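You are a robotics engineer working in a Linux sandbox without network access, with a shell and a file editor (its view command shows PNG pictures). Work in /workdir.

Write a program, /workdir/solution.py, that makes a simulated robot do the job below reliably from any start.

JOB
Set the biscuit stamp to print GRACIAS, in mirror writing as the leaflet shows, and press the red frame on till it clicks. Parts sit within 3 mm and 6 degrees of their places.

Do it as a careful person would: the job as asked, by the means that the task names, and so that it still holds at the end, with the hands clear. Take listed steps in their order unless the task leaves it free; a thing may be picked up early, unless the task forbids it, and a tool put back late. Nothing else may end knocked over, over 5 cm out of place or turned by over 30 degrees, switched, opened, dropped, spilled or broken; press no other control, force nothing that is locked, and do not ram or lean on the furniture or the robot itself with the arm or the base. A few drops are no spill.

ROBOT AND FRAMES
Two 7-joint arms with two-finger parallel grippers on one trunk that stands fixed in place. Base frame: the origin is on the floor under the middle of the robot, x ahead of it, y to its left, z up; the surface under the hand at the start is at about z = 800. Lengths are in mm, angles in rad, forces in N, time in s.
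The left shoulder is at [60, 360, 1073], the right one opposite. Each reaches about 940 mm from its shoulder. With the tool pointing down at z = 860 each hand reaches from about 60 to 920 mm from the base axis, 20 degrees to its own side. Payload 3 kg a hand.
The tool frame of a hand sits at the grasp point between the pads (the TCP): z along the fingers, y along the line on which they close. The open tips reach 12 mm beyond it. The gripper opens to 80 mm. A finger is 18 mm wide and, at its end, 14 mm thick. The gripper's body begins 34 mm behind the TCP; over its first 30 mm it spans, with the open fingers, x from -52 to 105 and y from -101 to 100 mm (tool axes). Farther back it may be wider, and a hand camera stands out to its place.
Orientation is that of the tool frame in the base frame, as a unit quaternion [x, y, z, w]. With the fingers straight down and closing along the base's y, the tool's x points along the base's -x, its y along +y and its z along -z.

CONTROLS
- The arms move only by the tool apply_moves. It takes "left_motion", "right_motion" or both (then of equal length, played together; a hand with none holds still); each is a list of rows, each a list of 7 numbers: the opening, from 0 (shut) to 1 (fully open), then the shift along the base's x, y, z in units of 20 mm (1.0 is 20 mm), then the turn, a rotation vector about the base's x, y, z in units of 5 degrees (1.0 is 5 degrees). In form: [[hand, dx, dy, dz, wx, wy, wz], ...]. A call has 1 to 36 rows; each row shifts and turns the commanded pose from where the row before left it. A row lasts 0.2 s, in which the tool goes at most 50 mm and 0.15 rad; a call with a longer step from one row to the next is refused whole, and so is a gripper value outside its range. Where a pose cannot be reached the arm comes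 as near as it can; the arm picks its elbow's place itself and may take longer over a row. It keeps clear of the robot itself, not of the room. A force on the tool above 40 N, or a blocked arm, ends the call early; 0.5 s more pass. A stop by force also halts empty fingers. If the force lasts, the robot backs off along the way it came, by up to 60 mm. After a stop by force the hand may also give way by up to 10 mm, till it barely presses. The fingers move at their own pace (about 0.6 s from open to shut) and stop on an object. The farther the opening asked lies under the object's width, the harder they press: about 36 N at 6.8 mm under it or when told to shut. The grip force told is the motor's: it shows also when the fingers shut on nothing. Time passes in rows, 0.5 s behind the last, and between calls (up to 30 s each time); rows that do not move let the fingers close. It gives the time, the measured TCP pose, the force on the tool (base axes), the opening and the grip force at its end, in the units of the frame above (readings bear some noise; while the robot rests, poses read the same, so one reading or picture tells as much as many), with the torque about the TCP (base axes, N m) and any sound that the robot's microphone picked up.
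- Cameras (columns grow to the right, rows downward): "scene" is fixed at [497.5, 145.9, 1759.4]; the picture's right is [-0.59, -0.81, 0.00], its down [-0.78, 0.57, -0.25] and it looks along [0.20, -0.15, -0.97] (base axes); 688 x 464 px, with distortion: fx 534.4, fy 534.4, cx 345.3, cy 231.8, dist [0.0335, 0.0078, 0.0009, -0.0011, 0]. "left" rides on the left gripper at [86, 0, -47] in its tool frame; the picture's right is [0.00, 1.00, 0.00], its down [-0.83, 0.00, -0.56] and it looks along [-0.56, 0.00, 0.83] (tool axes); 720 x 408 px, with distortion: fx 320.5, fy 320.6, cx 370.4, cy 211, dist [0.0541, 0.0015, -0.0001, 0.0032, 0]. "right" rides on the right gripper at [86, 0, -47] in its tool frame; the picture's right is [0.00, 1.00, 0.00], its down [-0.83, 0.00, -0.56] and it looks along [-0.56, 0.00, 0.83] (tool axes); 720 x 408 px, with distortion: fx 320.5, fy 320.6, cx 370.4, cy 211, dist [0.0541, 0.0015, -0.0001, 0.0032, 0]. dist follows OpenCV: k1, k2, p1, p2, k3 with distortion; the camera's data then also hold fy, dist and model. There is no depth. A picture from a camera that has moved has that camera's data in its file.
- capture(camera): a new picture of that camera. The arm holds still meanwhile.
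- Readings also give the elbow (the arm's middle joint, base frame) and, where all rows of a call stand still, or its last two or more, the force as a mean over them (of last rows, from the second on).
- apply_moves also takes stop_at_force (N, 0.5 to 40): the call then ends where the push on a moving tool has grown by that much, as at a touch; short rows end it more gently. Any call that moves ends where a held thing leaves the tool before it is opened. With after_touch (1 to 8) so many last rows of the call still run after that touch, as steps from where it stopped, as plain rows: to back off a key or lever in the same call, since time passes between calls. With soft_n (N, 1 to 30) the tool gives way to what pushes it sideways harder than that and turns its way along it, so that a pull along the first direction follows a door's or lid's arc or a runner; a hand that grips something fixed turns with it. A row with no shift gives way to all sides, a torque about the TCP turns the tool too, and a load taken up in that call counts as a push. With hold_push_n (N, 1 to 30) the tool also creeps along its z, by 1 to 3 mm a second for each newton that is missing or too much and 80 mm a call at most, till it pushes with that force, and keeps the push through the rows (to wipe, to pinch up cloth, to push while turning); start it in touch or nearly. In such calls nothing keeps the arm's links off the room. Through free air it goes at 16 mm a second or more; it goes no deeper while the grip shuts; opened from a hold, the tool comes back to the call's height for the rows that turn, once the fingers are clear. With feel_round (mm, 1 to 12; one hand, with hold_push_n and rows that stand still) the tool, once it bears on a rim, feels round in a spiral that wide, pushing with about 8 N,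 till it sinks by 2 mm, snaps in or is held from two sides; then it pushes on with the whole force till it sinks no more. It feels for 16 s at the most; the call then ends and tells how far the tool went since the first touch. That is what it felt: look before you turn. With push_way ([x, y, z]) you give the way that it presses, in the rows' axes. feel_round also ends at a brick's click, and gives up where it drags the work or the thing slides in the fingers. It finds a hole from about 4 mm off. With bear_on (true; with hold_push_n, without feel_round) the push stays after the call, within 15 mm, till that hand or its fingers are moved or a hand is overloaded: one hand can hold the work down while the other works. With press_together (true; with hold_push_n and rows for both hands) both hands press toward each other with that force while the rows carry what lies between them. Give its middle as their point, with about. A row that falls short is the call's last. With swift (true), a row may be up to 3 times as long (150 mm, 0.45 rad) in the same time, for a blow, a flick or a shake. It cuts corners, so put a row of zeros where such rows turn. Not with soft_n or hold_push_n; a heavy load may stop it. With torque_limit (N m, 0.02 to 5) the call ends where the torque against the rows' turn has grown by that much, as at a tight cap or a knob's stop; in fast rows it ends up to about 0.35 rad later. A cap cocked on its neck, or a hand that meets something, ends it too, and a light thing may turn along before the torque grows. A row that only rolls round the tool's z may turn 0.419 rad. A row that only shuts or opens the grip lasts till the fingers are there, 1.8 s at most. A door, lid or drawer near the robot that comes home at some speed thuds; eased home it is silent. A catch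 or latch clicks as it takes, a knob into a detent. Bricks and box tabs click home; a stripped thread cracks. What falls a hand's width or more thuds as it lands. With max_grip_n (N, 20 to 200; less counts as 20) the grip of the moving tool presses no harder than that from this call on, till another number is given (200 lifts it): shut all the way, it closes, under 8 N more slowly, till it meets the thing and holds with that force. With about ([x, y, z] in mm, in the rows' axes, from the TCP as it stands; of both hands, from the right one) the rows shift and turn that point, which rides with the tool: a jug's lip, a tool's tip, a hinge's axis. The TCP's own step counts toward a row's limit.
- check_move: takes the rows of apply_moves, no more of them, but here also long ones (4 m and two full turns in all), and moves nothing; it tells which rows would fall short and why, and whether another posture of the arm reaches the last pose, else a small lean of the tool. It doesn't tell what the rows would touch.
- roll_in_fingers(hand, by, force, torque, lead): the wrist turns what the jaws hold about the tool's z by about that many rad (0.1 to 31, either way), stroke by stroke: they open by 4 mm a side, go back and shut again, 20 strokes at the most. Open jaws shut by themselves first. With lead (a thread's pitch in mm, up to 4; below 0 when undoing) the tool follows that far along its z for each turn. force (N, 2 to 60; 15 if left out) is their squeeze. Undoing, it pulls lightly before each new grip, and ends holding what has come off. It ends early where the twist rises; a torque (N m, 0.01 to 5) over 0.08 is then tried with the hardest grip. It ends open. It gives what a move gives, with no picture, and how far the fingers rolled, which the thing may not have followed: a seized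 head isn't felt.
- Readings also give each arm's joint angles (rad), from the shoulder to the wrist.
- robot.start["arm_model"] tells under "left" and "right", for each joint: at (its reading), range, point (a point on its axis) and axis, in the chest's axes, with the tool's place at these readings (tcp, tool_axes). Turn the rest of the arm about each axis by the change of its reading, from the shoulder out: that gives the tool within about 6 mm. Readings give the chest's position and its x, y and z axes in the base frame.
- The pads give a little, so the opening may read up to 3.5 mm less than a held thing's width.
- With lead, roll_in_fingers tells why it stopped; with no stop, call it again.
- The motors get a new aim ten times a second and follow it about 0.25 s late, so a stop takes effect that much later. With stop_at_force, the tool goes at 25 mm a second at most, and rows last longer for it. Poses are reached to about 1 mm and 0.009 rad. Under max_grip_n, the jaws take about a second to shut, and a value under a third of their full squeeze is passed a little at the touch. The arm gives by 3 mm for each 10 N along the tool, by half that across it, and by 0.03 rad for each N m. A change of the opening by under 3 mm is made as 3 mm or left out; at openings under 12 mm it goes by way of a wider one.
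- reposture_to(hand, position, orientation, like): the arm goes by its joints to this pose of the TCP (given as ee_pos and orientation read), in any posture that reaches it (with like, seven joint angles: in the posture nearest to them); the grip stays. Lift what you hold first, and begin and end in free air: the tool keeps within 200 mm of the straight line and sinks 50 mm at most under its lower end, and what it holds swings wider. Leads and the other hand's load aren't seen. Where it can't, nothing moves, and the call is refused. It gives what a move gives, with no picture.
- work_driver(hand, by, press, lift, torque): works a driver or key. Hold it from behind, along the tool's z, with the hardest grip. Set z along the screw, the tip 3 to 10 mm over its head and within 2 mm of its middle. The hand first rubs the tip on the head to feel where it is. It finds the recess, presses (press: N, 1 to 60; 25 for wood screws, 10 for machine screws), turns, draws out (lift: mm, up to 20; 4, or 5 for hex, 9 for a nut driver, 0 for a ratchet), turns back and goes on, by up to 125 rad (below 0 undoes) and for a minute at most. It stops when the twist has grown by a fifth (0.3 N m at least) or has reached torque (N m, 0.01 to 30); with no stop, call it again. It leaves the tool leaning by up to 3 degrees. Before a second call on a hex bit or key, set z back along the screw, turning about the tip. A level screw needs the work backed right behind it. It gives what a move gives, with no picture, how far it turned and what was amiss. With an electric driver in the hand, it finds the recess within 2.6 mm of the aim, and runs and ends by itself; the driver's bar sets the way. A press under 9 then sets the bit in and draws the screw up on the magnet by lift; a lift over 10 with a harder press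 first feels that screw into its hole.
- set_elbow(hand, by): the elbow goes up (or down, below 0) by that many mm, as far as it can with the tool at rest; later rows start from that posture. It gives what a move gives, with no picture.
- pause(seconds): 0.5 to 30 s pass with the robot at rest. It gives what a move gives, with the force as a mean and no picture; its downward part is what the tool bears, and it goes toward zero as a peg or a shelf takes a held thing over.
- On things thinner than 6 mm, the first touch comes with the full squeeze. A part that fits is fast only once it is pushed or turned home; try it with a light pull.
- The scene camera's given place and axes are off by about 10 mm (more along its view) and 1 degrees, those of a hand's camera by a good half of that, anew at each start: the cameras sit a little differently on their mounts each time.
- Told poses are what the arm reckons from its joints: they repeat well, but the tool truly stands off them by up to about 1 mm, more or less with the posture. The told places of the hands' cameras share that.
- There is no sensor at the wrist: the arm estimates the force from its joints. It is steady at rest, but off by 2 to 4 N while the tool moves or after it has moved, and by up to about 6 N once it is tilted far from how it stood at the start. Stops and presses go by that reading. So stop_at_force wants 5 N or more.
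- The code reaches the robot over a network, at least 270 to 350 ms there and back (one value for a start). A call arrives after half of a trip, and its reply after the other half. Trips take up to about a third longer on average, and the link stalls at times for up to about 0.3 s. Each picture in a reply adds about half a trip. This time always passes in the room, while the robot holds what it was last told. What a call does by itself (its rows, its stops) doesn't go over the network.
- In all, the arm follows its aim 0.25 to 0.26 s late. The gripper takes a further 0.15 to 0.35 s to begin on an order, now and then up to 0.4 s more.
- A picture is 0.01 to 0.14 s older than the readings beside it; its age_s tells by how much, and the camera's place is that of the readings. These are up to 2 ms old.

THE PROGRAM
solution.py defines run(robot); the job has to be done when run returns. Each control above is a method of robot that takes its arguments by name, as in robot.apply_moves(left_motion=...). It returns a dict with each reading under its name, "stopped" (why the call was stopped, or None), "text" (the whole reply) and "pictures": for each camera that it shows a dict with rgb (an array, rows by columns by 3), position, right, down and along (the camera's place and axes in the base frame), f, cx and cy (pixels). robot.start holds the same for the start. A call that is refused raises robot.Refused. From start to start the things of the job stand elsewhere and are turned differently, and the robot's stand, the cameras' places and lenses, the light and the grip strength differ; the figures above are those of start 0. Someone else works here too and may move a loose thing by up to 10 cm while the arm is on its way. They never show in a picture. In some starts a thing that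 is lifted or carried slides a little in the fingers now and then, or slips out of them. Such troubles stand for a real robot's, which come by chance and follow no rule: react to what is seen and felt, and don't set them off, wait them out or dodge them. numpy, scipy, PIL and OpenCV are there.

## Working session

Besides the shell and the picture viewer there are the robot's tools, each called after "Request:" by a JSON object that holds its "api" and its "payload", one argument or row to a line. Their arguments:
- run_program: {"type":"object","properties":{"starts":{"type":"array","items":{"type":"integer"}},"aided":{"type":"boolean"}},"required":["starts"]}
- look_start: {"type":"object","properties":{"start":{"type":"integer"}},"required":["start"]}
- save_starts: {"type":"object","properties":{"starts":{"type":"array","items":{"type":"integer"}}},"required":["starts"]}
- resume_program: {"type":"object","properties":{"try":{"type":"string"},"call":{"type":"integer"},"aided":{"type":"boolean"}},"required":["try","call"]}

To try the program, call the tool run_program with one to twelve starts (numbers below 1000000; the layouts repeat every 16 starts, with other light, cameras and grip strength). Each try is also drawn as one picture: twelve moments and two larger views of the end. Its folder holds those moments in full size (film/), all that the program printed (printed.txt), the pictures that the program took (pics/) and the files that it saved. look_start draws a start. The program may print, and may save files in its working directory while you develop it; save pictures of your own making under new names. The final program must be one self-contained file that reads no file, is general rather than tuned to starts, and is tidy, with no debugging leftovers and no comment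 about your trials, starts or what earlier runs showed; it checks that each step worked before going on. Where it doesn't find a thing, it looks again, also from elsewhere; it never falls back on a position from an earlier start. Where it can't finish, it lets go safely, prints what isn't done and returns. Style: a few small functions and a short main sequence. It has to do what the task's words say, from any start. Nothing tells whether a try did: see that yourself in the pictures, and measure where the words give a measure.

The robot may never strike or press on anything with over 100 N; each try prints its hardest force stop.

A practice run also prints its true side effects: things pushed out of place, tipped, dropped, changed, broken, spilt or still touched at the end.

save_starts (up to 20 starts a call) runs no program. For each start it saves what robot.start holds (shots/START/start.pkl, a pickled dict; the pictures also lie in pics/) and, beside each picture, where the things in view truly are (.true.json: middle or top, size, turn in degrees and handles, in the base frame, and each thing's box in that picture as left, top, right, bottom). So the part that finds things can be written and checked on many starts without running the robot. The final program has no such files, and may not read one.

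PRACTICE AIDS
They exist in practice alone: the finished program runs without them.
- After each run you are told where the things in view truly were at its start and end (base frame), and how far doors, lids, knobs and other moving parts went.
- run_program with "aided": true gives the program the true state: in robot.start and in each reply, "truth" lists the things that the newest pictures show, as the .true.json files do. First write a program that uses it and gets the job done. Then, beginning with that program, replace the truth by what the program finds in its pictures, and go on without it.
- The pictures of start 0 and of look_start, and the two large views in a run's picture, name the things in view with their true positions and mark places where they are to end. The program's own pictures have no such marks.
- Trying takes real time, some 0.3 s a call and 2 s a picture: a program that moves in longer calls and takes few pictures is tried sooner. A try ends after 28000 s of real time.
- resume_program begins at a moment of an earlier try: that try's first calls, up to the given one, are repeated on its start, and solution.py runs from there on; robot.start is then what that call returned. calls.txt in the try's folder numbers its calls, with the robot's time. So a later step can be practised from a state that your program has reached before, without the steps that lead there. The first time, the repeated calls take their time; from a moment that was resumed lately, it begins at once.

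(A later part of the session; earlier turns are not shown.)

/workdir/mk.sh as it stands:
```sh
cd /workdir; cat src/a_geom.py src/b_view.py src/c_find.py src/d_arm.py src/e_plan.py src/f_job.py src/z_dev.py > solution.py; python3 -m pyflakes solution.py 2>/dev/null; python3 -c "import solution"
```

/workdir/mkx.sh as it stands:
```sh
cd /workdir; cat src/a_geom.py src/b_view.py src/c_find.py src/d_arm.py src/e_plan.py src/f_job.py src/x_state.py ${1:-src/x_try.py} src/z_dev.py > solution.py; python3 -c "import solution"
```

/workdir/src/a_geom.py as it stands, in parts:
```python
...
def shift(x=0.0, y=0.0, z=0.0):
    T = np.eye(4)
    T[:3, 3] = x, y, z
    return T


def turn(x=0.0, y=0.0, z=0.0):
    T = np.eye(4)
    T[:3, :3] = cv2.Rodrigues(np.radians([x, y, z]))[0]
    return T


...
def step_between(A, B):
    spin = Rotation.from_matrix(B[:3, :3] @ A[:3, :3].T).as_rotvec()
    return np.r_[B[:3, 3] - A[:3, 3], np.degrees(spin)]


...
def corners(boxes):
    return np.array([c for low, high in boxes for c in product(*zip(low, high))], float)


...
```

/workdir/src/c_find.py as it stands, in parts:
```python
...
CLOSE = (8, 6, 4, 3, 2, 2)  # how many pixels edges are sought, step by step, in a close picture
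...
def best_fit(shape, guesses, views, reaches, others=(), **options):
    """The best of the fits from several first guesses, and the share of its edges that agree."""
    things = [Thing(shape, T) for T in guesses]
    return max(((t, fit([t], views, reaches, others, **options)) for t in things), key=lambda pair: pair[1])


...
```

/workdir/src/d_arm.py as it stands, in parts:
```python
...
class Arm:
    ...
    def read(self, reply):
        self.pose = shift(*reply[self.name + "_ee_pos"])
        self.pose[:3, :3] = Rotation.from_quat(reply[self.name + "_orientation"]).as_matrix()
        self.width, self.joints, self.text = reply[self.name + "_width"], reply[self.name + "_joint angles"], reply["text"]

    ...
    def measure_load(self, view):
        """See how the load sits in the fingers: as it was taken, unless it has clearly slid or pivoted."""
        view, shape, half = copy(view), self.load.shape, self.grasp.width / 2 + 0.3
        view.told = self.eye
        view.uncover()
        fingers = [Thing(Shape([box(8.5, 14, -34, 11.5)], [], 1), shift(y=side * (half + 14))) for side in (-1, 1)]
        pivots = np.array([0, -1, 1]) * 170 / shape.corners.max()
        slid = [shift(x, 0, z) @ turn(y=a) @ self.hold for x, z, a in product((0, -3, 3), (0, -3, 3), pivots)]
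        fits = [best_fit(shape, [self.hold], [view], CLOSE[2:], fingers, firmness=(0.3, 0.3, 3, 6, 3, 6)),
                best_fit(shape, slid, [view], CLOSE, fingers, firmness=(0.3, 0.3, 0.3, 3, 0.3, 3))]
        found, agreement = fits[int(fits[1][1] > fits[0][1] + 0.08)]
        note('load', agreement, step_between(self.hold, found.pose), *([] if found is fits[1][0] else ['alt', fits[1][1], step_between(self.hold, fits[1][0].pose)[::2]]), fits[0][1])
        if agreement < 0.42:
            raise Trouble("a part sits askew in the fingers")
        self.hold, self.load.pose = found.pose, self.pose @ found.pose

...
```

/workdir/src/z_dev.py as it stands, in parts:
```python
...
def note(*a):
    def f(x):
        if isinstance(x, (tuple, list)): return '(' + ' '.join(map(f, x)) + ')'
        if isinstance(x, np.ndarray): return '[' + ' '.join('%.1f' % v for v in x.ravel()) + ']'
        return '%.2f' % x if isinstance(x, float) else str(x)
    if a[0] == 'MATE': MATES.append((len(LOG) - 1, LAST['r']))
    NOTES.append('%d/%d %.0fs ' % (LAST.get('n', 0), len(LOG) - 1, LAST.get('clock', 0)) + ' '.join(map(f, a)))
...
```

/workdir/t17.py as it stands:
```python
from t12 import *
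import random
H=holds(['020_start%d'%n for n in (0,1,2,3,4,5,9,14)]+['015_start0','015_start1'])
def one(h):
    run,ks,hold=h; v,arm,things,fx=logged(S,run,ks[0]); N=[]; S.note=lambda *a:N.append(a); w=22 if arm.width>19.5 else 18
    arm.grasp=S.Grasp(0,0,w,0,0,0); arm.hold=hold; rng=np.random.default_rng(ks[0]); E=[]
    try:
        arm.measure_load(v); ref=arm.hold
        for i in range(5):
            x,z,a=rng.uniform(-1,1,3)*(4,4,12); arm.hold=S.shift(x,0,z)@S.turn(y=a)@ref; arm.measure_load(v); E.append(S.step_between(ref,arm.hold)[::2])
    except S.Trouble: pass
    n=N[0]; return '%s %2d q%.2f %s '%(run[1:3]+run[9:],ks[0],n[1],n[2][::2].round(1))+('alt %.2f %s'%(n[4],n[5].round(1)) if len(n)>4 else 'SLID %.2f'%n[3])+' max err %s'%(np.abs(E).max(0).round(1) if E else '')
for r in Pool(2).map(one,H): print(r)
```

```bash
cd /workdir && export OMP_NUM_THREADS=1 OPENBLAS_NUM_THREADS=1 && python3 - <<'E'
s=open('src/d_arm.py').read()
old=s[s.index("        pivots = np.array([0, -1, 1])"):s.index("        if agreement < 0.42:")]
new='''        slid = [shift(x, 0, z) @ self.hold for x, z in ((0, 0), (1, 1), (1, -1), (-1, 1), (-1, -1), (0, 3))]
        pivots = np.array([0, -1, 1]) * 170 / shape.corners.max()
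        pivoted = [shift(x, 0, z) @ turn(y=a) @ self.hold for x, z, a in product((0, -3, 3), (0, -3, 3), pivots)]
        fits = [best_fit(shape, slid, [view], CLOSE[2:], fingers, firmness=(0.3, 0.3, 0.3, 1.5, 15, 1.5)),
                best_fit(shape, pivoted, [view], CLOSE, fingers, firmness=(0.3, 0.3, 0.3, 1.5, 0.3, 1.5))]
        found, agreement = fits[int(fits[1][1] > fits[0][1] + 0.1)]
        note('load', agreement, step_between(self.hold, found.pose), *([] if found is fits[1][0] else ['alt', fits[1][1], step_between(self.hold, fits[1][0].pose)[::2]]), fits[0][1])
'''
s=s.replace(old,new).replace("as it was taken, unless it has clearly slid or pivoted","at the angle at which it was taken, unless it has clearly pivoted")
open('src/d_arm.py','w').write(s)
E
time python3 t17.py
```

```text
200 12 q0.61 [-1.8  1.4 -0. ] alt 0.63 [-1.8  1.4 -0. ] max err [0.1 0.5 2. ]
200 16 q0.68 [ 0.2 -0.1 -0. ] alt 0.69 [ 0.2 -0.3 -0.6] max err [11.1  0.7 18.7]
200 20 q0.68 [0.  0.6 2.3] SLID 0.56 max err [0.1 0.1 0.1]
200 26 q0.54 [-0.4  0.3  0. ] alt 0.63 [-0.8  0.7 -0.9] max err [1.4 0.9 3.8]
200 77 q0.59 [-1.7  0.7 -0. ] alt 0.63 [-0.9  0.   1.1] max err [2.2 0.4 8.9]
201 12 q0.67 [ 0.4 -0.4  0. ] alt 0.72 [ 0.3 -0.2  0.7] max err [1.4 0.4 9.5]
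201 17 q0.82 [-0.3  0.3  1.5] SLID 0.71 max err [0.4 0.1 2.7]
201 23 q0.76 [-0.9  0.2  0. ] alt 0.76 [-0.9  0.3  0.2] max err [0.2 0.4 3.6]
201 27 q0.69 [-1.1  0.7 -0. ] alt 0.70 [-1.4  0.5 -1.3] max err [0.4 0.3 2.2]
202 12 q0.70 [-1.   1.   0.8] SLID 0.59 max err [0.1 0.2 1. ]
202 17 q0.63 [-0.2 -0.2  0. ] alt 0.67 [-0.1 -0.2  0.4] max err [0.7 0.9 5.7]
203 12 q0.61 [ 0.4 -0.3 -0. ] alt 0.62 [ 0.4 -0.4 -0.4] max err [0.1 0.1 0.4]
203 34 q0.73 [-0.1 -0.7 -0. ] alt 0.73 [-0.1 -0.8 -0.3] max err [0.  0.1 0.4]
203 51 q0.67 [ 0.3 -0.3 -0. ] alt 0.72 [ 0.  -0.5 -2.8] max err [0.3 0.3 2.8]
203 55 q0.67 [ 0.  -0.8  0. ] alt 0.72 [ 0.  -0.6  0.8] max err [0.4 0.2 2.4]
203 91 q0.58 [-0.5 -0.2  0. ] alt 0.64 [-0.7 -0.  -1.1] max err [0.9 1.3 8.1]
203 95 q0.75 [-1.2 -0.3 -1.6] SLID 0.64 max err [0.1 0.1 0.5]
204 24 q0.66 [-0.4 -0.7 -1.2] SLID 0.55 max err [2.7 0.4 7.3]
204 30 q0.62 [-0.  -0.4  0. ] alt 0.68 [-0.4  0.3  2.6] max err [0.7 0.8 3.4]
204 37 q0.70 [-0.5  0.2  0. ] alt 0.70 [-0.5  0.3  0.4] max err [0.7 1.7 4.8]
204 41 q0.78 [-0.5 -0.2  0. ] alt 0.79 [-0.5 -0.2  0. ] max err [0.1 0.  0.2]
204 47 q0.61 [-0.5 -0.2  0. ] alt 0.68 [-0.3 -0.2  1.1] max err [2.6 0.6 7. ]
205 12 q0.69 [-0.2 -0.5  0. ] alt 0.71 [-0.1 -0.5  0.2] max err [0.3 0.9 2. ]
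205 16 q0.56 [-0.1  0.1  0. ] alt 0.61 [ 2.1 -0.  10.1] max err [ 2.3  0.5 11. ]
205 53 q0.70 [ 0.2 -0.3  0. ] alt 0.72 [ 0.2 -0.2  0.4] max err [1.  0.2 1.7]
209 12 q0.69 [-0.9  1.2  1.7] SLID 0.58 max err [0.3 0.3 2. ]
209 16 q0.57 [-0.4  1.5  0. ] alt 0.62 [-0.7  1.6 -1.2] max err [ 1.3  0.3 10.9]
2014 14 q0.70 [ 0.3  2.7 -0. ] alt 0.70 [ 0.3  2.6 -0.4] max err [ 4.7  4.6 10.5]
150 12 q0.59 [-0.4  2.3  0. ] alt 0.56 [1.  2.6 8.5] max err [1.7 1.6 9.5]
150 21 q0.66 [-0.3  0.  -0. ] alt 0.69 [  0.   -0.9 -15.3] max err [1.  0.8 4.1]
150 26 q0.58 [-11.6   0.4  -9.4] SLID 0.44 max err [0.5 2.2 7.2]
150 39 q0.65 [-1.2  0.7 -1.1] SLID 0.53 max err [ 2.5  0.6 10.6]
150 46 q0.43 [-6.5 -1.1 -9.8] SLID 0.24 max err [0.2 0.1 0.3]
151 12 q0.69 [-0.6  0.5  0. ] alt 0.71 [-0.6  0.5  0. ] max err [1.6 0.3 9.5]
151 36 q0.69 [-0.2  0.2 -0. ] alt 0.69 [-0.1  0.1 -0.4] max err [1.5 0.4 9.4]
151 45 q0.78 [-0.6  0.9  1.4] SLID 0.65 max err [1.4 0.6 6.3]
151 50 q0.72 [-1.3  0.7  0. ] alt 0.74 [-1.3  0.9  0.9] max err [1.1 1.6 3.5]
151 57 q0.69 [-0.7  1.   0. ] alt 0.70 [-0.8  0.9 -0.3] max err [0.2 0.1 0.8]
151 64 q0.62 [-0.3  0.5  0. ] alt 0.70 [-0.2  0.6  1.3] max err [0.1 0.2 1.3]
151 71 q0.76 [-0.8  0.6  1.2] SLID 0.65 max err [0.1 0.4 3. ]
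151 76 q0.62 [-0.6  0.4  0. ] alt 0.64 [-0.5  0.5  0.7] max err [0.2 0.5 4.6]
real	0m27.553s
user	0m47.051s
sys	0m0.599s
```

```bash
cd /workdir && sh mk.sh
```

```text
(no output)
```

Request:
{"api": "run_program", "payload": {
  "starts": [1,2,6,7,8,10,11,12,15],
  "aided": true
}}

```text
start 1: the program ran to its end; ended at 540 s after 230 calls; force stops 0; side effects: none; picture: runs/021_start1/film.png
truly, at the start (base frame, mm): stamp block middle [530.0, 70.0, 831.0], turned 90.0 degrees; letter g tile middle [596.0, 144.0, 824.0], turned -72.0 degrees; letter r tile middle [455.0, 25.0, 824.0], turned 174.0 degrees; letter a tile middle [456.0, 241.0, 824.0], turned -69.0 degrees; letter c tile middle [659.0, -109.0, 824.0], turned 139.0 degrees; letter i tile middle [630.0, 330.0, 812.0], turned 10.0 degrees; letter a tile middle [662.0, 17.0, 824.0], turned 103.0 degrees; letter s tile middle [478.0, 307.0, 812.0], turned -177.0 degrees; stamp frame middle [768.0, 139.0, 818.0], turned 131.0 degrees; letter p tile middle [610.0, 260.0, 824.0], turned -88.0 degrees; letter u tile middle [615.0, -120.0, 824.0], turned 93.0 degrees; dough ball middle [553.0, 355.0, 820.0]; letter e tile middle [530.0, -65.0, 824.0], turned 89.0 degrees; dough ball middle [547.0, 433.0, 820.0]; dough ball middle [478.0, 443.0, 817.0]; white thread middle [636.0, 458.0, 801.0]
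truly, at the end (base frame, mm): stamp block middle [530.0, 67.0, 831.0], turned 90.0 degrees; letter g tile middle [530.0, 133.0, 854.0], turned 90.0 degrees; letter r tile middle [530.0, 111.0, 854.0], turned 90.0 degrees; letter a tile middle [530.0, 89.0, 854.0], turned 90.0 degrees; letter c tile middle [530.0, 67.0, 854.0], turned 90.0 degrees; letter i tile middle [529.0, 46.0, 854.0], turned -91.0 degrees; letter a tile middle [529.0, 23.0, 854.0], turned 90.0 degrees; letter s tile middle [529.0, 1.0, 854.0], turned -91.0 degrees; stamp frame middle [530.0, 67.0, 848.0], turned 90.0 degrees; wooden biscuit press middle [685.0, -405.0, 843.0], turned -90.0 degrees; dough ball middle [547.0, 433.0, 820.0]; dough ball middle [566.0, 565.0, 818.0]; dough ball middle [522.0, 515.0, 819.0]; dough ball middle [553.0, 355.0, 820.0]; dough ball middle [478.0, 443.0, 817.0]; dough ball middle [501.0, 591.0, 820.0]
Trouble: a part is not where it was
The frame has clicked on.

start 2: the program ran to its end; ended at 427 s after 213 calls; force stops 0; side effects: none; picture: runs/021_start2/film.png
truly, at the start (base frame, mm): stamp block middle [770.0, -120.0, 831.0], turned -90.0 degrees; letter g tile middle [659.0, -208.0, 824.0], turned 142.0 degrees; letter r tile middle [659.0, 35.0, 824.0], turned -84.0 degrees; letter a tile middle [811.0, -364.0, 812.0], turned -154.0 degrees; letter c tile middle [825.0, -75.0, 824.0], turned -23.0 degrees; letter i tile middle [842.0, -255.0, 824.0], turned 23.0 degrees; letter a tile middle [575.0, 77.0, 824.0], turned 14.0 degrees; letter s tile middle [623.0, -327.0, 824.0], turned -22.0 degrees; stamp frame middle [538.0, -39.0, 818.0], turned 55.0 degrees; letter p tile middle [690.0, -310.0, 824.0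], turned 92.0 degrees; small green board middle [710.0, -120.0, 806.0], turned -90.0 degrees; wooden biscuit press middle [615.0, 355.0, 843.0], turned 90.0 degrees; letter u tile middle [685.0, 70.0, 824.0], turned -87.0 degrees; dough ball middle [747.0, -405.0, 820.0]; letter e tile middle [770.0, 15.0, 824.0], turned -91.0 degrees; white thread middle [664.0, -508.0, 801.0]
truly, at the end (base frame, mm): stamp block middle [771.0, -122.0, 831.0], turned -90.0 degrees; letter g tile middle [771.0, -188.0, 854.0], turned -90.0 degrees; letter r tile middle [771.0, -166.0, 854.0], turned -90.0 degrees; letter a tile middle [771.0, -77.0, 854.0], turned -90.0 degrees; letter c tile middle [771.0, -122.0, 854.0], turned -90.0 degrees; letter i tile middle [771.0, -100.0, 854.0], turned 90.0 degrees; letter a tile middle [771.0, -144.0, 854.0], turned -89.0 degrees; letter s tile middle [771.0, -55.0, 854.0], turned -90.0 degrees; stamp frame middle [771.0, -122.0, 848.0], turned 90.0 degrees; wooden biscuit press middle [615.0, 355.0, 843.0], turned 90.0 degrees; white thread middle [664.0, -508.0, 801.0]; dough ball middle [753.0, -482.0, 820.0]; dough ball middle [747.0, -405.0, 820.0]; letter p tile middle [690.0, -310.0, 824.0], turned 92.0 degrees; dough ball middle [734.0, -615.0, 818.0]; dough ball middle [778.0, -565.0, 819.0]
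The frame has clicked on.

start 6: the program ran to its end; ended at 717 s after 251 calls; force stops 0; side effects: none; picture: runs/021_start6/film.png
truly, at the start (base frame, mm): stamp block middle [530.0, 70.0, 831.0], turned 90.0 degrees; letter g tile middle [495.0, 254.0, 824.0], turned -1.0 degrees; letter r tile middle [475.0, -13.0, 824.0], turned 153.0 degrees; letter a tile middle [627.0, 326.0, 812.0], turned -113.0 degrees; letter c tile middle [723.0, -91.0, 824.0], turned -53.0 degrees; letter i tile middle [676.0, 337.0, 812.0], turned -5.0 degrees; letter a tile middle [495.0, -141.0, 824.0], turned 77.0 degrees; letter s tile middle [476.0, 320.0, 809.0], turned -146.0 degrees; stamp frame middle [758.0, 197.0, 810.0], turned 87.0 degrees; dough ball middle [553.0, 355.0, 820.0]; letter p tile middle [610.0, 260.0, 824.0], turned -88.0 degrees; dough block middle [375.0, 359.0, 811.0]; dough ball middle [547.0, 433.0, 820.0]; dough ball middle [478.0, 443.0, 817.0]; stamp leaflet middle [325.0, 60.0, 933.0], turned 90.0 degrees; letter u tile middle [615.0, -120.0, 824.0], turned 93.0 degrees
truly, at the end (base frame, mm): stamp block middle [530.0, 69.0, 831.0], turned 90.0 degrees; letter g tile middle [530.0, 135.0, 854.0], turned 90.0 degrees; letter r tile middle [530.0, 113.0, 854.0], turned 89.0 degrees; letter a tile middle [530.0, 91.0, 854.0], turned 89.0 degrees; letter c tile middle [530.0, 69.0, 854.0], turned 89.0 degrees; letter i tile middle [530.0, 47.0, 854.0], turned -90.0 degrees; letter a tile middle [459.0, -146.0, 824.0], turned 73.0 degrees; letter s tile middle [476.0, 320.0, 809.0], turned -146.0 degrees; stamp frame middle [758.0, 197.0, 810.0], turned 87.0 degrees; wooden biscuit press middle [685.0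, -405.0, 843.0], turned -90.0 degrees; dough ball middle [547.0, 433.0, 820.0]; dough ball middle [566.0, 565.0, 818.0]; dough ball middle [522.0, 515.0, 819.0]; dough ball middle [553.0, 355.0, 820.0]; dough ball middle [478.0, 443.0, 817.0]; dough ball middle [501.0, 591.0, 820.0]
truly, parts that move: scale tare key slides from 0 (shut) to 2 (open) mm: -0 at the start, -0 to -0 on the way, -0 at the end
Trouble: the fingers did not get hold of a part
Trouble: no hand can get at it
Trouble: no hand can get at it
Trouble: no hand can get at it
Trouble: no hand can get at it
Trouble: no hand can get at it
Not seen in their pockets: A S
Not done: the frame is not pressed on.

start 7: the program ran to its end; ended at 1008 s after 383 calls; force stops 0; side effects: none; picture: runs/021_start7/film.png
truly, at the start (base frame, mm): stamp block middle [630.0, 70.0, 831.0], turned 90.0 degrees; letter g tile middle [729.0, 344.0, 812.0], turned -104.0 degrees; letter r tile middle [718.0, -71.0, 824.0], turned -175.0 degrees; letter a tile middle [536.0, 198.0, 809.0], turned 155.0 degrees; letter c tile middle [571.0, -123.0, 824.0], turned 171.0 degrees; letter i tile middle [724.0, 223.0, 824.0], turned -110.0 degrees; letter a tile middle [774.0, -135.0, 824.0], turned 171.0 degrees; letter s tile middle [768.0, 242.0, 824.0], turned 94.0 degrees; stamp frame middle [866.0, -12.0, 818.0], turned 14.0 degrees; weighing scale middle [512.0, -350.0, 858.0], turned -90.0 degrees; scale tare key middle [384.0, -390.0, 865.0], slid to -0.0 (shut 0.0, open 2.0); scale power key middle [384.0, -441.0, 865.0], slid to -0.0 (shut 0.0, open 2.0); stamp leaflet middle [422.0, 56.0, 933.0], turned 89.0 degrees; letter e tile middle [630.0, -65.0, 824.0], turned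 89.0 degrees; letter u tile middle [715.0, -120.0, 824.0], turned 93.0 degrees; dough block middle [475.0, 359.0, 811.0]
truly, at the end (base frame, mm): stamp block middle [625.0, 70.0, 831.0], turned 90.0 degrees; letter g tile middle [624.0, 136.0, 854.0], turned 90.0 degrees; letter r tile middle [625.0, 114.0, 854.0], turned 90.0 degrees; letter a tile middle [625.0, 26.0, 854.0], turned 90.0 degrees; letter c tile middle [625.0, 70.0, 854.0], turned 90.0 degrees; letter i tile middle [625.0, 48.0, 854.0], turned 90.0 degrees; letter a tile middle [625.0, 91.0, 854.0], turned 90.0 degrees; letter s tile middle [626.0, 4.0, 854.0], turned 90.0 degrees; stamp frame middle [625.0, 70.0, 848.0], turned 90.0 degrees; dough ball middle [622.0, 515.0, 819.0]; dough ball middle [647.0, 433.0, 820.0]; weighing scale middle [512.0, -350.0, 858.0], turned -90.0 degrees; dough ball middle [578.0, 443.0, 817.0]; dough ball middle [545.0, 535.0, 819.0]; dough ball middle [666.0, 565.0, 818.0]; dough ball middle [601.0, 591.0, 820.0]
truly, parts that move: scale tare key slides from 0 (shut) to 2 (open) mm: -0 at the start, -0 to -0 on the way, -0 at the end; scale power key slides from 0 (shut) to 2 (open) mm: -0 at the start, -0 to -0 on the way, -0 at the end
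Trouble: a part slipped out of the fingers
Trouble: a part slipped out of the fingers
Trouble: a part slipped out of the fingers
Trouble: a part slipped out of the fingers
The frame has clicked on.

start 8: the program ran to its end; ended at 576 s after 266 calls; force stops 0; side effects: none; picture: runs/021_start8/film.png
truly, at the start (base frame, mm): stamp block middle [720.0, -120.0, 831.0], turned -90.0 degrees; letter g tile middle [622.0, -238.0, 824.0], turned 61.0 degrees; letter r tile middle [606.0, -92.0, 824.0], turned -36.0 degrees; letter a tile middle [656.0, -367.0, 809.0], turned 143.0 degrees; letter c tile middle [769.0, 1.0, 824.0], turned 77.0 degrees; letter i tile middle [815.0, -280.0, 813.0], turned 97.0 degrees; letter a tile middle [677.0, 55.0, 824.0], turned -2.0 degrees; letter s tile middle [609.0, -179.0, 824.0], turned -3.0 degrees; stamp frame middle [487.0, -10.0, 817.0], turned -65.0 degrees; letter p tile middle [640.0, -310.0, 824.0], turned 92.0 degrees; letter u tile middle [635.0, 70.0, 824.0], turned -87.0 degrees; wooden biscuit press middle [565.0, 355.0, 843.0], turned 90.0 degrees; dough ball middle [697.0, -405.0, 820.0]; weighing scale middle [838.0, 300.0, 858.0], turned 90.0 degrees; letter e tile middle [720.0, 15.0, 824.0], turned -91.0 degrees; small green board middle [660.0, -120.0, 806.0], turned -90.0 degrees
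truly, at the end (base frame, mm): stamp block middle [722.0, -121.0, 831.0], turned -90.0 degrees; letter g tile middle [722.0, -187.0, 854.0], turned -90.0 degrees; letter r tile middle [721.0, -165.0, 854.0], turned -90.0 degrees; letter a tile middle [722.0, -77.0, 854.0], turned -90.0 degrees; letter c tile middle [721.0, -120.0, 854.0], turned -90.0 degrees; letter i tile middle [721.0, -99.0, 854.0], turned -89.0 degrees; letter a tile middle [721.0, -143.0, 854.0], turned -90.0 degrees; letter s tile middle [722.0, -55.0, 854.0], turned 90.0 degrees; stamp frame middle [722.0, -121.0, 848.0], turned -90.0 degrees; dough ball middle [703.0, -482.0, 820.0]; dough ball middle [697.0, -405.0, 820.0]; white thread middle [614.0, -508.0, 801.0]; wooden biscuit press middle [565.0, 355.0, 843.0], turned 90.0 degrees; dough ball middle [728.0, -565.0, 819.0]; dough ball middle [684.0, -615.0, 818.0]; dough ball middle [772.0, -493.0, 817.0]
truly, parts that move: scale power key slides from 0 (shut) to 2 (open) mm: -0 at the start, -0 to -0 on the way, -0 at the end
The frame has clicked on.

start 10: the program ran to its end; ended at 830 s after 387 calls; force stops 0; side effects: none; picture: runs/021_start10/film.png
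truly, at the start (base frame, mm): stamp block middle [501.0, -108.0, 830.0], turned 163.0 degrees; letter g tile middle [743.0, -305.0, 824.0], turned -54.0 degrees; letter r tile middle [590.0, 78.0, 824.0], turned -136.0 degrees; letter a tile middle [694.0, -355.0, 816.0], turned -1.0 degrees; letter c tile middle [665.0, 27.0, 824.0], turned -37.0 degrees; letter i tile middle [702.0, -311.0, 824.0], turned -175.0 degrees; letter a tile middle [629.0, -13.0, 824.0], turned 94.0 degrees; letter s tile middle [582.0, -380.0, 812.0], turned -77.0 degrees; stamp frame middle [518.0, -251.0, 822.0], turned 43.0 degrees; letter u tile middle [635.0, 70.0, 824.0], turned -87.0 degrees; wooden biscuit press middle [565.0, 355.0, 843.0], turned 90.0 degrees; letter p tile middle [640.0, -310.0, 824.0], turned 92.0 degrees; letter e tile middle [720.0, 15.0, 824.0], turned -91.0 degrees; weighing scale middle [838.0, 300.0, 858.0], turned 90.0 degrees; dough ball middle [697.0, -405.0, 820.0]; white thread middle [614.0, -508.0, 801.0]
truly, at the end (base frame, mm): stamp block middle [619.0, -80.0, 831.0], turned -180.0 degrees; letter g tile middle [554.0, -81.0, 854.0], turned -180.0 degrees; letter r tile middle [576.0, -80.0, 854.0], turned -180.0 degrees; letter a tile middle [663.0, -80.0, 854.0], turned -179.0 degrees; letter c tile middle [619.0, -80.0, 854.0], turned -180.0 degrees; letter i tile middle [641.0, -80.0, 854.0], turned -180.0 degrees; letter a tile middle [597.0, -80.0, 854.0], turned -180.0 degrees; letter s tile middle [686.0, -80.0, 854.0], turned 0.0 degrees; stamp frame middle [619.0, -80.0, 848.0], turned 0.0 degrees; dough ball middle [703.0, -483.0, 820.0]; dough ball middle [697.0, -405.0, 820.0]; white thread middle [614.0, -508.0, 801.0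]; wooden biscuit press middle [565.0, 355.0, 843.0], turned 90.0 degrees; dough ball middle [728.0, -565.0, 819.0]; dough ball middle [684.0, -615.0, 818.0]; dough ball middle [772.0, -493.0, 817.0]
Trouble: a part does not go into its place
The frame has clicked on.

start 11: the program ran to its end; ended at 621 s after 274 calls; force stops 0; side effects: none; picture: runs/021_start11/film.png
truly, at the start (base frame, mm): stamp block middle [728.0, 105.0, 831.0], turned -82.0 degrees; letter g tile middle [597.0, 322.0, 813.0], turned 133.0 degrees; letter r tile middle [502.0, 11.0, 824.0], turned 15.0 degrees; letter a tile middle [494.0, 219.0, 824.0], turned -63.0 degrees; letter c tile middle [451.0, -88.0, 824.0], turned 177.0 degrees; letter i tile middle [622.0, 345.0, 812.0], turned -40.0 degrees; letter a tile middle [595.0, -29.0, 824.0], turned 170.0 degrees; letter s tile middle [533.0, 112.0, 824.0], turned -13.0 degrees; stamp frame middle [650.0, 70.0, 822.0], turned 90.0 degrees; weighing scale middle [412.0, -350.0, 858.0], turned -90.0 degrees; dough ball middle [553.0, 355.0, 820.0]; letter p tile middle [610.0, 260.0, 824.0], turned -88.0 degrees; letter u tile middle [615.0, -120.0, 824.0], turned 93.0 degrees; letter e tile middle [530.0, -65.0, 824.0], turned 89.0 degrees; dough ball middle [547.0, 433.0, 820.0]; dough block middle [374.0, 359.0, 811.0]
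truly, at the end (base frame, mm): stamp block middle [792.0, -70.0, 819.0], turned -90.0 degrees; letter g tile middle [792.0, -5.0, 842.0], turned 90.0 degrees; letter r tile middle [792.0, -27.0, 842.0], turned 90.0 degrees; letter a tile middle [792.0, -114.0, 842.0], turned 90.0 degrees; letter c tile middle [792.0, -71.0, 842.0], turned 90.0 degrees; letter i tile middle [792.0, -93.0, 842.0], turned -91.0 degrees; letter a tile middle [791.0, -49.0, 842.0], turned 90.0 degrees; letter s tile middle [792.0, -137.0, 842.0], turned -90.0 degrees; stamp frame middle [792.0, -70.0, 836.0], turned 90.0 degrees; wooden biscuit press middle [685.0, -405.0, 843.0], turned -90.0 degrees; dough ball middle [547.0, 433.0, 820.0]; dough ball middle [566.0, 565.0, 818.0]; dough ball middle [522.0, 515.0, 819.0]; dough ball middle [553.0, 355.0, 820.0]; dough ball middle [478.0, 443.0, 817.0]; dough ball middle [501.0, 591.0, 820.0]
truly, parts that move: scale power key slides from 0 (shut) to 2 (open) mm: -0 at the start, -0 to -0 on the way, -0 at the end
Trouble: the fingers did not get hold of a part
The frame has clicked on.

start 12: the program ran to its end; ended at 738 s after 275 calls; force stops 0; side effects: none; picture: runs/021_start12/film.png
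truly, at the start (base frame, mm): stamp block middle [526.0, 62.0, 831.0], turned 76.0 degrees; letter g tile middle [653.0, 355.0, 812.0], turned 10.0 degrees; letter r tile middle [714.0, 50.0, 824.0], turned 9.0 degrees; letter a tile middle [491.0, 217.0, 824.0], turned -42.0 degrees; letter c tile middle [667.0, -121.0, 824.0], turned 126.0 degrees; letter i tile middle [653.0, 196.0, 824.0], turned -180.0 degrees; letter a tile middle [462.0, -138.0, 824.0], turned 119.0 degrees; letter s tile middle [649.0, 314.0, 812.0], turned 70.0 degrees; stamp frame middle [761.0, 142.0, 819.0], turned 31.0 degrees; letter p tile middle [610.0, 260.0, 824.0], turned -88.0 degrees; dough ball middle [553.0, 355.0, 820.0]; weighing scale middle [412.0, -350.0, 858.0], turned -90.0 degrees; letter e tile middle [530.0, -65.0, 824.0], turned 89.0 degrees; small green board middle [590.0, 70.0, 806.0], turned 90.0 degrees; letter u tile middle [615.0, -120.0, 824.0], turned 93.0 degrees; dough ball middle [547.0, 433.0, 820.0]
truly, at the end (base frame, mm): stamp block middle [526.0, 62.0, 831.0], turned 76.0 degrees; letter g tile middle [542.0, 125.0, 854.0], turned 76.0 degrees; letter r tile middle [537.0, 104.0, 854.0], turned 76.0 degrees; letter a tile middle [532.0, 83.0, 854.0], turned 76.0 degrees; letter c tile middle [526.0, 62.0, 854.0], turned 76.0 degrees; letter i tile middle [520.0, 41.0, 854.0], turned 76.0 degrees; letter a tile middle [462.0, -138.0, 824.0], turned 119.0 degrees; letter s tile middle [649.0, 314.0, 812.0], turned 70.0 degrees; stamp frame middle [761.0, 142.0, 819.0], turned 31.0 degrees; wooden biscuit press middle [685.0, -405.0, 843.0], turned -90.0 degrees; dough ball middle [547.0, 433.0, 820.0]; dough ball middle [566.0, 565.0, 818.0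]; dough ball middle [522.0, 515.0, 819.0]; dough ball middle [553.0, 355.0, 820.0]; dough ball middle [478.0, 443.0, 817.0]; dough ball middle [501.0, 591.0, 820.0]
Trouble: no hand can get at it
Trouble: no hand can get at it
Trouble: no hand can get at it
Trouble: no hand can get at it
Trouble: a part is not where it was
Trouble: no hand can get at it
Not seen in their pockets: A S
Not done: the frame is not pressed on.

start 15: the program ran to its end; ended at 760 s after 374 calls; force stops 0; side effects: none; picture: runs/021_start15/film.png
truly, at the start (base frame, mm): stamp block middle [712.0, -27.0, 831.0], turned -91.0 degrees; letter g tile middle [682.0, -167.0, 824.0], turned -83.0 degrees; letter r tile middle [604.0, 124.0, 824.0], turned 142.0 degrees; letter a tile middle [648.0, -117.0, 824.0], turned 25.0 degrees; letter c tile middle [789.0, 7.0, 824.0], turned -53.0 degrees; letter i tile middle [742.0, -246.0, 824.0], turned -9.0 degrees; letter a tile middle [522.0, 97.0, 824.0], turned -39.0 degrees; letter s tile middle [763.0, -167.0, 824.0], turned -125.0 degrees; stamp frame middle [508.0, -132.0, 821.0], turned -112.0 degrees; letter u tile middle [631.0, 165.0, 824.0], turned -89.0 degrees; letter p tile middle [628.0, -215.0, 824.0], turned 91.0 degrees; wooden biscuit press middle [565.0, 455.0, 843.0], turned 90.0 degrees; letter e tile middle [715.0, 108.0, 824.0], turned -92.0 degrees; dough ball middle [697.0, -305.0, 820.0]; weighing scale middle [838.0, 400.0, 858.0], turned 90.0 degrees; small green board middle [652.0, -25.0, 806.0], turned -91.0 degrees
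truly, at the end (base frame, mm): stamp block middle [714.0, -28.0, 831.0], turned -92.0 degrees; letter g tile middle [712.0, -95.0, 854.0], turned -92.0 degrees; letter r tile middle [712.0, -72.0, 854.0], turned -92.0 degrees; letter a tile middle [715.0, 15.0, 854.0], turned -92.0 degrees; letter c tile middle [713.0, -29.0, 854.0], turned -92.0 degrees; letter i tile middle [715.0, -6.0, 854.0], turned -92.0 degrees; letter a tile middle [713.0, -50.0, 854.0], turned -92.0 degrees; letter s tile middle [716.0, 38.0, 854.0], turned -91.0 degrees; stamp frame middle [714.0, -28.0, 848.0], turned -92.0 degrees; wooden biscuit press middle [565.0, 455.0, 843.0], turned 90.0 degrees; dough ball middle [684.0, -515.0, 818.0]; dough ball middle [728.0, -465.0, 819.0]; dough ball middle [703.0, -383.0, 820.0]; white thread middle [614.0, -408.0, 801.0]; dough ball middle [749.0, -541.0, 820.0]; weighing scale middle [838.0, 400.0, 858.0], turned 90.0 degrees
Trouble: a part is not where it was
The frame has clicked on.
```

```bash
cd /workdir; cp -r src src_v2; cut -c1-150 runs/021_start2/notes.txt
```

```text
26/10 67s survey block 0.66 [-0.2 60.6 38.4 0.0 -0.1 0.0]
26/10 67s survey frame 0.58 [-80.3 -170.1 -3.7 2.2 -9.9 144.2]
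26/10 67s   pocket None 0.39 0.24 [0.0 -0.0 -0.2 -0.0 -0.3 -0.2]
26/10 67s   pocket None 0.38 0.26 [0.0 -0.1 -0.6 -0.1 -0.4 0.0]
26/10 67s   pocket None 0.34 0.24 [0.3 -0.1 -0.6 0.4 -0.5 0.1]
26/10 67s   pocket None 0.37 0.32 [0.2 -0.1 -0.6 -0.1 -0.3 -0.2]
26/10 67s   pocket None 0.37 0.31 [0.1 -0.7 -0.8 0.2 0.0 -0.1]
26/10 67s   pocket None 0.36 0.22 [0.2 -0.0 0.4 -0.3 -0.2 -0.1]
26/10 67s   pocket None 0.34 0.21 [0.0 0.0 -0.0 0.1 -0.3 -0.2]
26/10 67s   spots ((0.83 S [207.5 -86.5 0.3] 1.54) - -)
26/10 67s   spots (- -)
26/10 67s SURVEY UAIRAECPGS ()
26/10 67s PLAN tile G right (22 34 0.00 True) 10.19 9.92 True
28/11 102s track tile G 0.72 [0.6 0.2 -0.0 -0.1 -0.1 -0.0] 0.22
30/11 107s at True [0.3 -0.1 0.2 -0.1 0.2 0.0]
31/11 108s width 21.30 22
34/12 115s load 0.66 [-1.6 0.0 0.5 0.0 0.0 -0.0] alt 0.71 [-1.7 0.7 0.9] 0.66
34/12 115s track block 0.67 [0.4 0.8 0.1 0.2 -0.0 -0.1] 0.29
38/12 123s MATE 0 [0.0 0.0] [-0.6 0.1 -0.2 -0.1 -0.2 -0.1]
41/13 126s track block 0.72 [-0.2 -0.1 0.3 0.2 -0.0 0.0] 0.52
41/13 126s   pocket G 0.40 0.59 [0.0 -0.1 0.1 0.0 0.1 -0.1]
41/13 126s PLAN tile R right (22 34 0.00 True) 0.39 0.52 True
43/14 129s track tile R 0.76 [0.6 0.9 0.0 0.1 -0.0 -0.8] 0.44
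45/14 134s at True [-0.3 0.0 -0.1 0.1 0.2 0.0]
46/14 135s width 24.70 22
49/15 138s load 0.67 [-0.3 -0.1 0.2 0.2 0.0 -0.2] alt 0.67 [-0.4 0.3 0.6] 0.67
49/15 138s track block 0.78 [0.3 -0.4 -0.2 -0.2 0.0 0.1] 0.37
53/15 146s MATE 0 [0.0 0.0] [-0.1 0.0 0.4 0.2 0.2 0.0]
56/16 149s track block 0.83 [-0.0 0.3 0.2 0.0 0.0 -0.0] 0.38
56/16 149s   pocket R 0.69 0.87 [0.4 -0.0 -0.0 -0.1 0.1 -0.1]
56/16 149s PLAN tile A right (22 34 0.00 True) 10.89 10.35 True
59/17 156s track tile A 0.71 [-0.3 -0.2 0.0 0.0 0.1 -1.0] 1.11
61/17 161s at True [-0.6 0.2 0.4 -0.1 0.1 -0.1]
62/17 162s width 21.30 22
65/18 168s load 0.59 [-1.2 -0.2 0.1 -0.1 -0.0 0.5] alt 0.62 [-1.4 0.6 2.8] 0.59
65/18 168s track block 0.75 [0.1 0.3 0.1 0.1 -0.0 -0.1] 0.45
69/18 176s MATE 0 [0.0 0.0] [0.1 0.4 0.6 -0.1 0.1 -0.1]
72/19 179s track block 0.85 [-0.1 -0.6 -0.0 -0.0 -0.0 0.1] 0.46
72/19 179s   pocket A 0.56 0.74 [0.0 0.2 0.2 0.0 0.2 0.1]
72/19 179s PLAN tile C right (22 34 0.00 True) 10.11 9.59 True
74/20 184s track tile C 0.65 [0.1 0.2 -0.1 0.1 0.1 -0.0] 0.06
76/20 188s at True [0.6 0.3 -0.7 0.1 0.0 -0.0]
77/20 189s width 24.70 22
80/21 194s load 0.60 [-0.8 0.1 0.4 -0.1 -0.0 -0.2] alt 0.65 [-0.5 -0.2 -1.0] 0.60
80/21 194s track block 0.68 [-0.2 -0.6 -0.1 0.0 -0.0 0.0] 0.47
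84/21 202s MATE 0 [0.0 0.0] [-0.4 -0.3 -0.8 0.1 -0.2 -0.1]
87/22 205s track block 0.81 [0.0 0.3 -0.1 -0.1 -0.0 0.0] 0.38
87/22 205s   pocket C 0.49 0.68 [-0.1 -0.1 -0.1 0.1 0.1 -0.0]
87/22 205s PLAN tile I right (22 34 0.00 True) 1.94 0.38 True
90/23 211s track tile I 0.67 [1.9 0.2 0.1 0.1 0.0 -0.6] 1.85
92/23 216s at True [0.3 -0.0 -0.3 0.1 0.1 0.2]
93/23 217s width 24.70 22
96/24 222s load 0.65 [0.3 0.1 0.0 -0.7 0.0 0.1] alt 0.73 [0.5 -0.0 1.2] 0.65
96/24 222s track block 0.81 [-0.0 -0.1 -0.1 -0.1 -0.0 -0.0] 0.32
100/24 230s MATE 0 [0.0 0.0] [-0.4 0.6 -0.2 0.2 0.1 -0.1]
103/25 233s track block 0.82 [0.1 -0.2 0.0 0.0 -0.0 -0.0] 0.34
103/25 233s   pocket I 0.63 0.81 [0.3 -0.1 -0.1 0.1 0.1 -0.0]
103/25 233s PLAN tile A right (18 30 0.40 True) 7.74 10.00 False
105/26 240s track tile A 0.77 [1.0 -1.0 0.0 0.0 0.1 -0.1] 3.57
107/26 244s at True [-0.1 0.1 0.1 0.0 -0.3 0.0]
108/26 246s width 17.50 18
111/26 256s down True [0.3 0.1 0.2 0.0 0.1 0.2]
114/27 259s track tile A 0.67 [-0.1 0.0 -0.0 0.0 0.0 -0.6] 0.01
114/27 259s PLAN tile A right (22 34 0.00 True) 0.01 0.34 True
117/28 265s track tile A 0.65 [-0.8 -0.5 -0.0 0.1 0.1 -0.2] 0.13
119/28 270s at True [-0.3 0.4 0.2 -0.1 0.1 0.2]
120/28 271s width 24.70 22
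123/29 276s load 0.70 [-0.4 -0.0 -0.1 0.2 0.0 -0.2] alt 0.71 [-0.7 -0.0 -1.8] 0.70
123/29 276s track block 0.74 [0.0 -2.5 -0.1 -0.0 0.0 -0.0] 0.30
127/29 283s MATE 0 [0.0 0.0] [-0.3 -0.1 9.1 -0.0 0.1 0.1]
129/30 284s load 0.69 [-0.1 0.0 0.0 0.1 0.0 -0.2] alt 0.71 [-0.0 0.0 0.3] 0.69
129/30 284s track block 0.78 [-0.1 -0.3 -0.0 0.1 0.0 0.0] 0.35
133/30 291s MATE 1 [-0.3 0.2] [-0.5 1.0 8.8 0.1 -0.1 0.1]
135/31 292s load 0.66 [-0.0 -0.0 0.0 -0.0 0.0 -0.0] alt 0.70 [-0.3 0.1 -1.8] 0.66
135/31 292s track block 0.78 [0.0 0.2 -0.2 -0.1 -0.0 -0.1] 0.29
139/31 299s MATE 2 [-0.0 -0.5] [-0.3 0.1 9.1 0.0 -0.1 -0.3]
141/32 301s load 0.70 [0.0 0.0 0.0 -0.1 0.0 -0.0] alt 0.71 [-0.0 0.0 0.1] 0.70
141/32 301s track block 0.75 [-0.4 -0.1 0.1 0.1 -0.0 0.0] 0.34
145/32 307s MATE 3 [0.5 0.5] [0.4 1.0 8.9 0.1 0.0 0.2]
147/33 309s load 0.65 [-0.0 0.0 0.0 0.0 0.0 -0.2] alt 0.68 [-0.0 0.1 0.4] 0.65
147/33 309s track block 0.72 [0.5 0.0 0.0 0.1 0.0 -0.0] 0.41
151/33 316s MATE 4 [-1.1 -0.1] [-1.1 0.6 8.8 0.2 0.1 0.3]
153/34 317s load 0.69 [-0.0 0.0 0.0 -0.1 0.0 -0.0] alt 0.69 [-0.0 0.1 0.3] 0.69
153/34 317s track block 0.74 [-0.1 2.5 -0.2 -0.0 0.0 0.0] 0.40
157/34 324s MATE 5 [0.9 -0.4] [0.6 -0.2 9.1 0.1 -0.2 -0.2]
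159/35 325s load 0.70 [0.1 -0.0 -0.1 0.1 0.0 0.1] alt 0.69 [0.2 -0.1 0.3] 0.70
159/35 325s track block 0.77 [0.2 0.2 0.0 0.1 -0.0 0.0] 0.50
163/35 333s MATE 6 [-0.4 0.8] [-0.7 0.1 0.2 -0.1 -0.1 0.2]
166/36 337s track block 0.84 [-0.4 0.2 0.0 0.0 -0.0 0.0] 0.54
166/36 337s   pocket A 0.62 0.81 [0.3 0.2 0.3 -0.2 0.0 -0.0]
166/36 337s PLAN tile S right (22 34 0.00 True) 9.52 10.49 True
168/37 341s track tile S 0.69 [-0.5 0.0 -0.1 0.2 0.0 0.2] 1.99
170/37 345s at True [0.2 0.6 -0.2 -0.1 -0.2 -0.1]
171/37 346s width 24.70 22
174/38 351s load 0.64 [-0.6 -0.1 -0.5 0.4 0.0 -0.2] alt 0.62 [-0.6 -0.5 0.3] 0.64
174/38 351s track block 0.82 [0.2 0.6 -0.2 -0.0 -0.0 -0.1] 0.51
178/38 358s MATE 0 [0.0 0.0] [0.1 0.3 8.0 -0.3 0.2 0.2]
180/39 360s load 0.64 [0.1 -0.0 -0.1 0.1 0.0 0.1] alt 0.65 [0.2 -0.1 0.3] 0.64
180/39 360s track block 0.80 [0.1 -0.4 0.1 0.1 -0.0 0.0] 0.57
184/39 367s MATE 1 [-1.7 0.2] [-1.4 0.3 8.1 -0.1 0.0 0.1]
186/40 368s load 0.65 [-0.2 -0.0 0.1 0.1 0.0 0.0] alt 0.65 [-0.1 0.1 0.1] 0.65
186/40 368s track block 0.81 [-0.2 0.5 0.1 0.0 -0.0 -0.0] 0.59
190/40 376s MATE 2 [-1.2 -0.5] [-0.8 -0.5 0.2 -0.1 0.0 0.1]
193/41 379s track block 0.78 [-0.3 0.1 -0.1 -0.0 -0.0 0.0] 0.59
193/41 379s   pocket S 0.74 0.90 [-0.3 0.1 0.2 -0.0 -0.0 -0.1]
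195/42 384s track block 0.70 [0.2 -2.0 -0.0 -0.1 0.0 0.1] 0.51
195/42 384s   pocket G 0.64 0.83 [0.3 0.5 -0.1 -0.2 0.2 0.0]
195/42 384s   pocket R 0.68 0.86 [0.5 0.5 -0.1 -0.2 0.2 0.1]
195/42 384s   pocket A 0.66 0.86 [0.1 0.8 -0.1 -0.3 0.2 0.3]
195/42 384s   pocket C 0.77 0.97 [0.1 0.6 0.1 -0.3 0.2 -0.1]
195/42 384s   pocket I 0.63 0.84 [0.5 0.8 0.0 -0.0 0.1 -0.1]
195/42 384s   pocket A 0.36 0.57 [0.2 0.3 -0.0 -0.1 0.2 0.0]
195/42 384s   pocket S 0.71 0.90 [-0.1 1.0 0.5 -0.3 0.1 0.1]
195/42 384s PLAN frame right (44 56 0.00 True) 9.07 9.59 True
197/43 390s track frame 0.72 [1.3 0.4 -1.0 0.1 -0.2 0.0] 8.24
199/43 394s at True [-0.1 0.4 0.0 -0.0 0.1 -0.1]
200/43 396s width 43.70 44
203/44 400s load 0.68 [-1.5 0.3 -0.4 -0.7 -0.0 -0.2] alt 0.68 [-4.3 -1.2 -0.3] 0.68
203/44 400s track block 0.77 [0.3 1.1 0.2 -0.1 0.0 0.1] 0.41
207/44 409s MATE 0 [0.0 0.0] [-0.0 0.3 -0.1 0.1 -0.2 -0.1]
208/44 413s   ! apply_moves None (heard: snap)
208/44 413s PRESS 30 True [0.9 1.5 -1.4 -0.4 -0.4 -0.0]
212/45 421s track frame 0.73 [-0.4 -1.3 -0.3 -0.0 -0.1 0.1] 0.82
212/45 421s   pocket S 0.53 0.71 [-0.1 0.3 0.4 0.0 0.1 0.0]
212/45 421s   pocket A 0.57 0.78 [0.1 0.0 0.2 -2.4 0.0 179.9]
212/45 421s   pocket I 0.49 0.69 [-0.0 -0.7 0.1 0.3 0.1 -0.1]
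212/45 421s   pocket C 0.49 0.69 [0.0 -0.8 0.3 -2.4 -0.2 179.8]
212/45 421s   pocket A 0.41 0.60 [0.0 0.3 0.1 -2.4 0.4 179.9]
212/45 421s   pocket R 0.40 0.48 [0.1 0.2 0.0 -2.4 0.2 179.9]
212/45 421s   pocket G 0.51 0.66 [-0.0 0.0 0.1 2.5 -0.1 -180.0]
```

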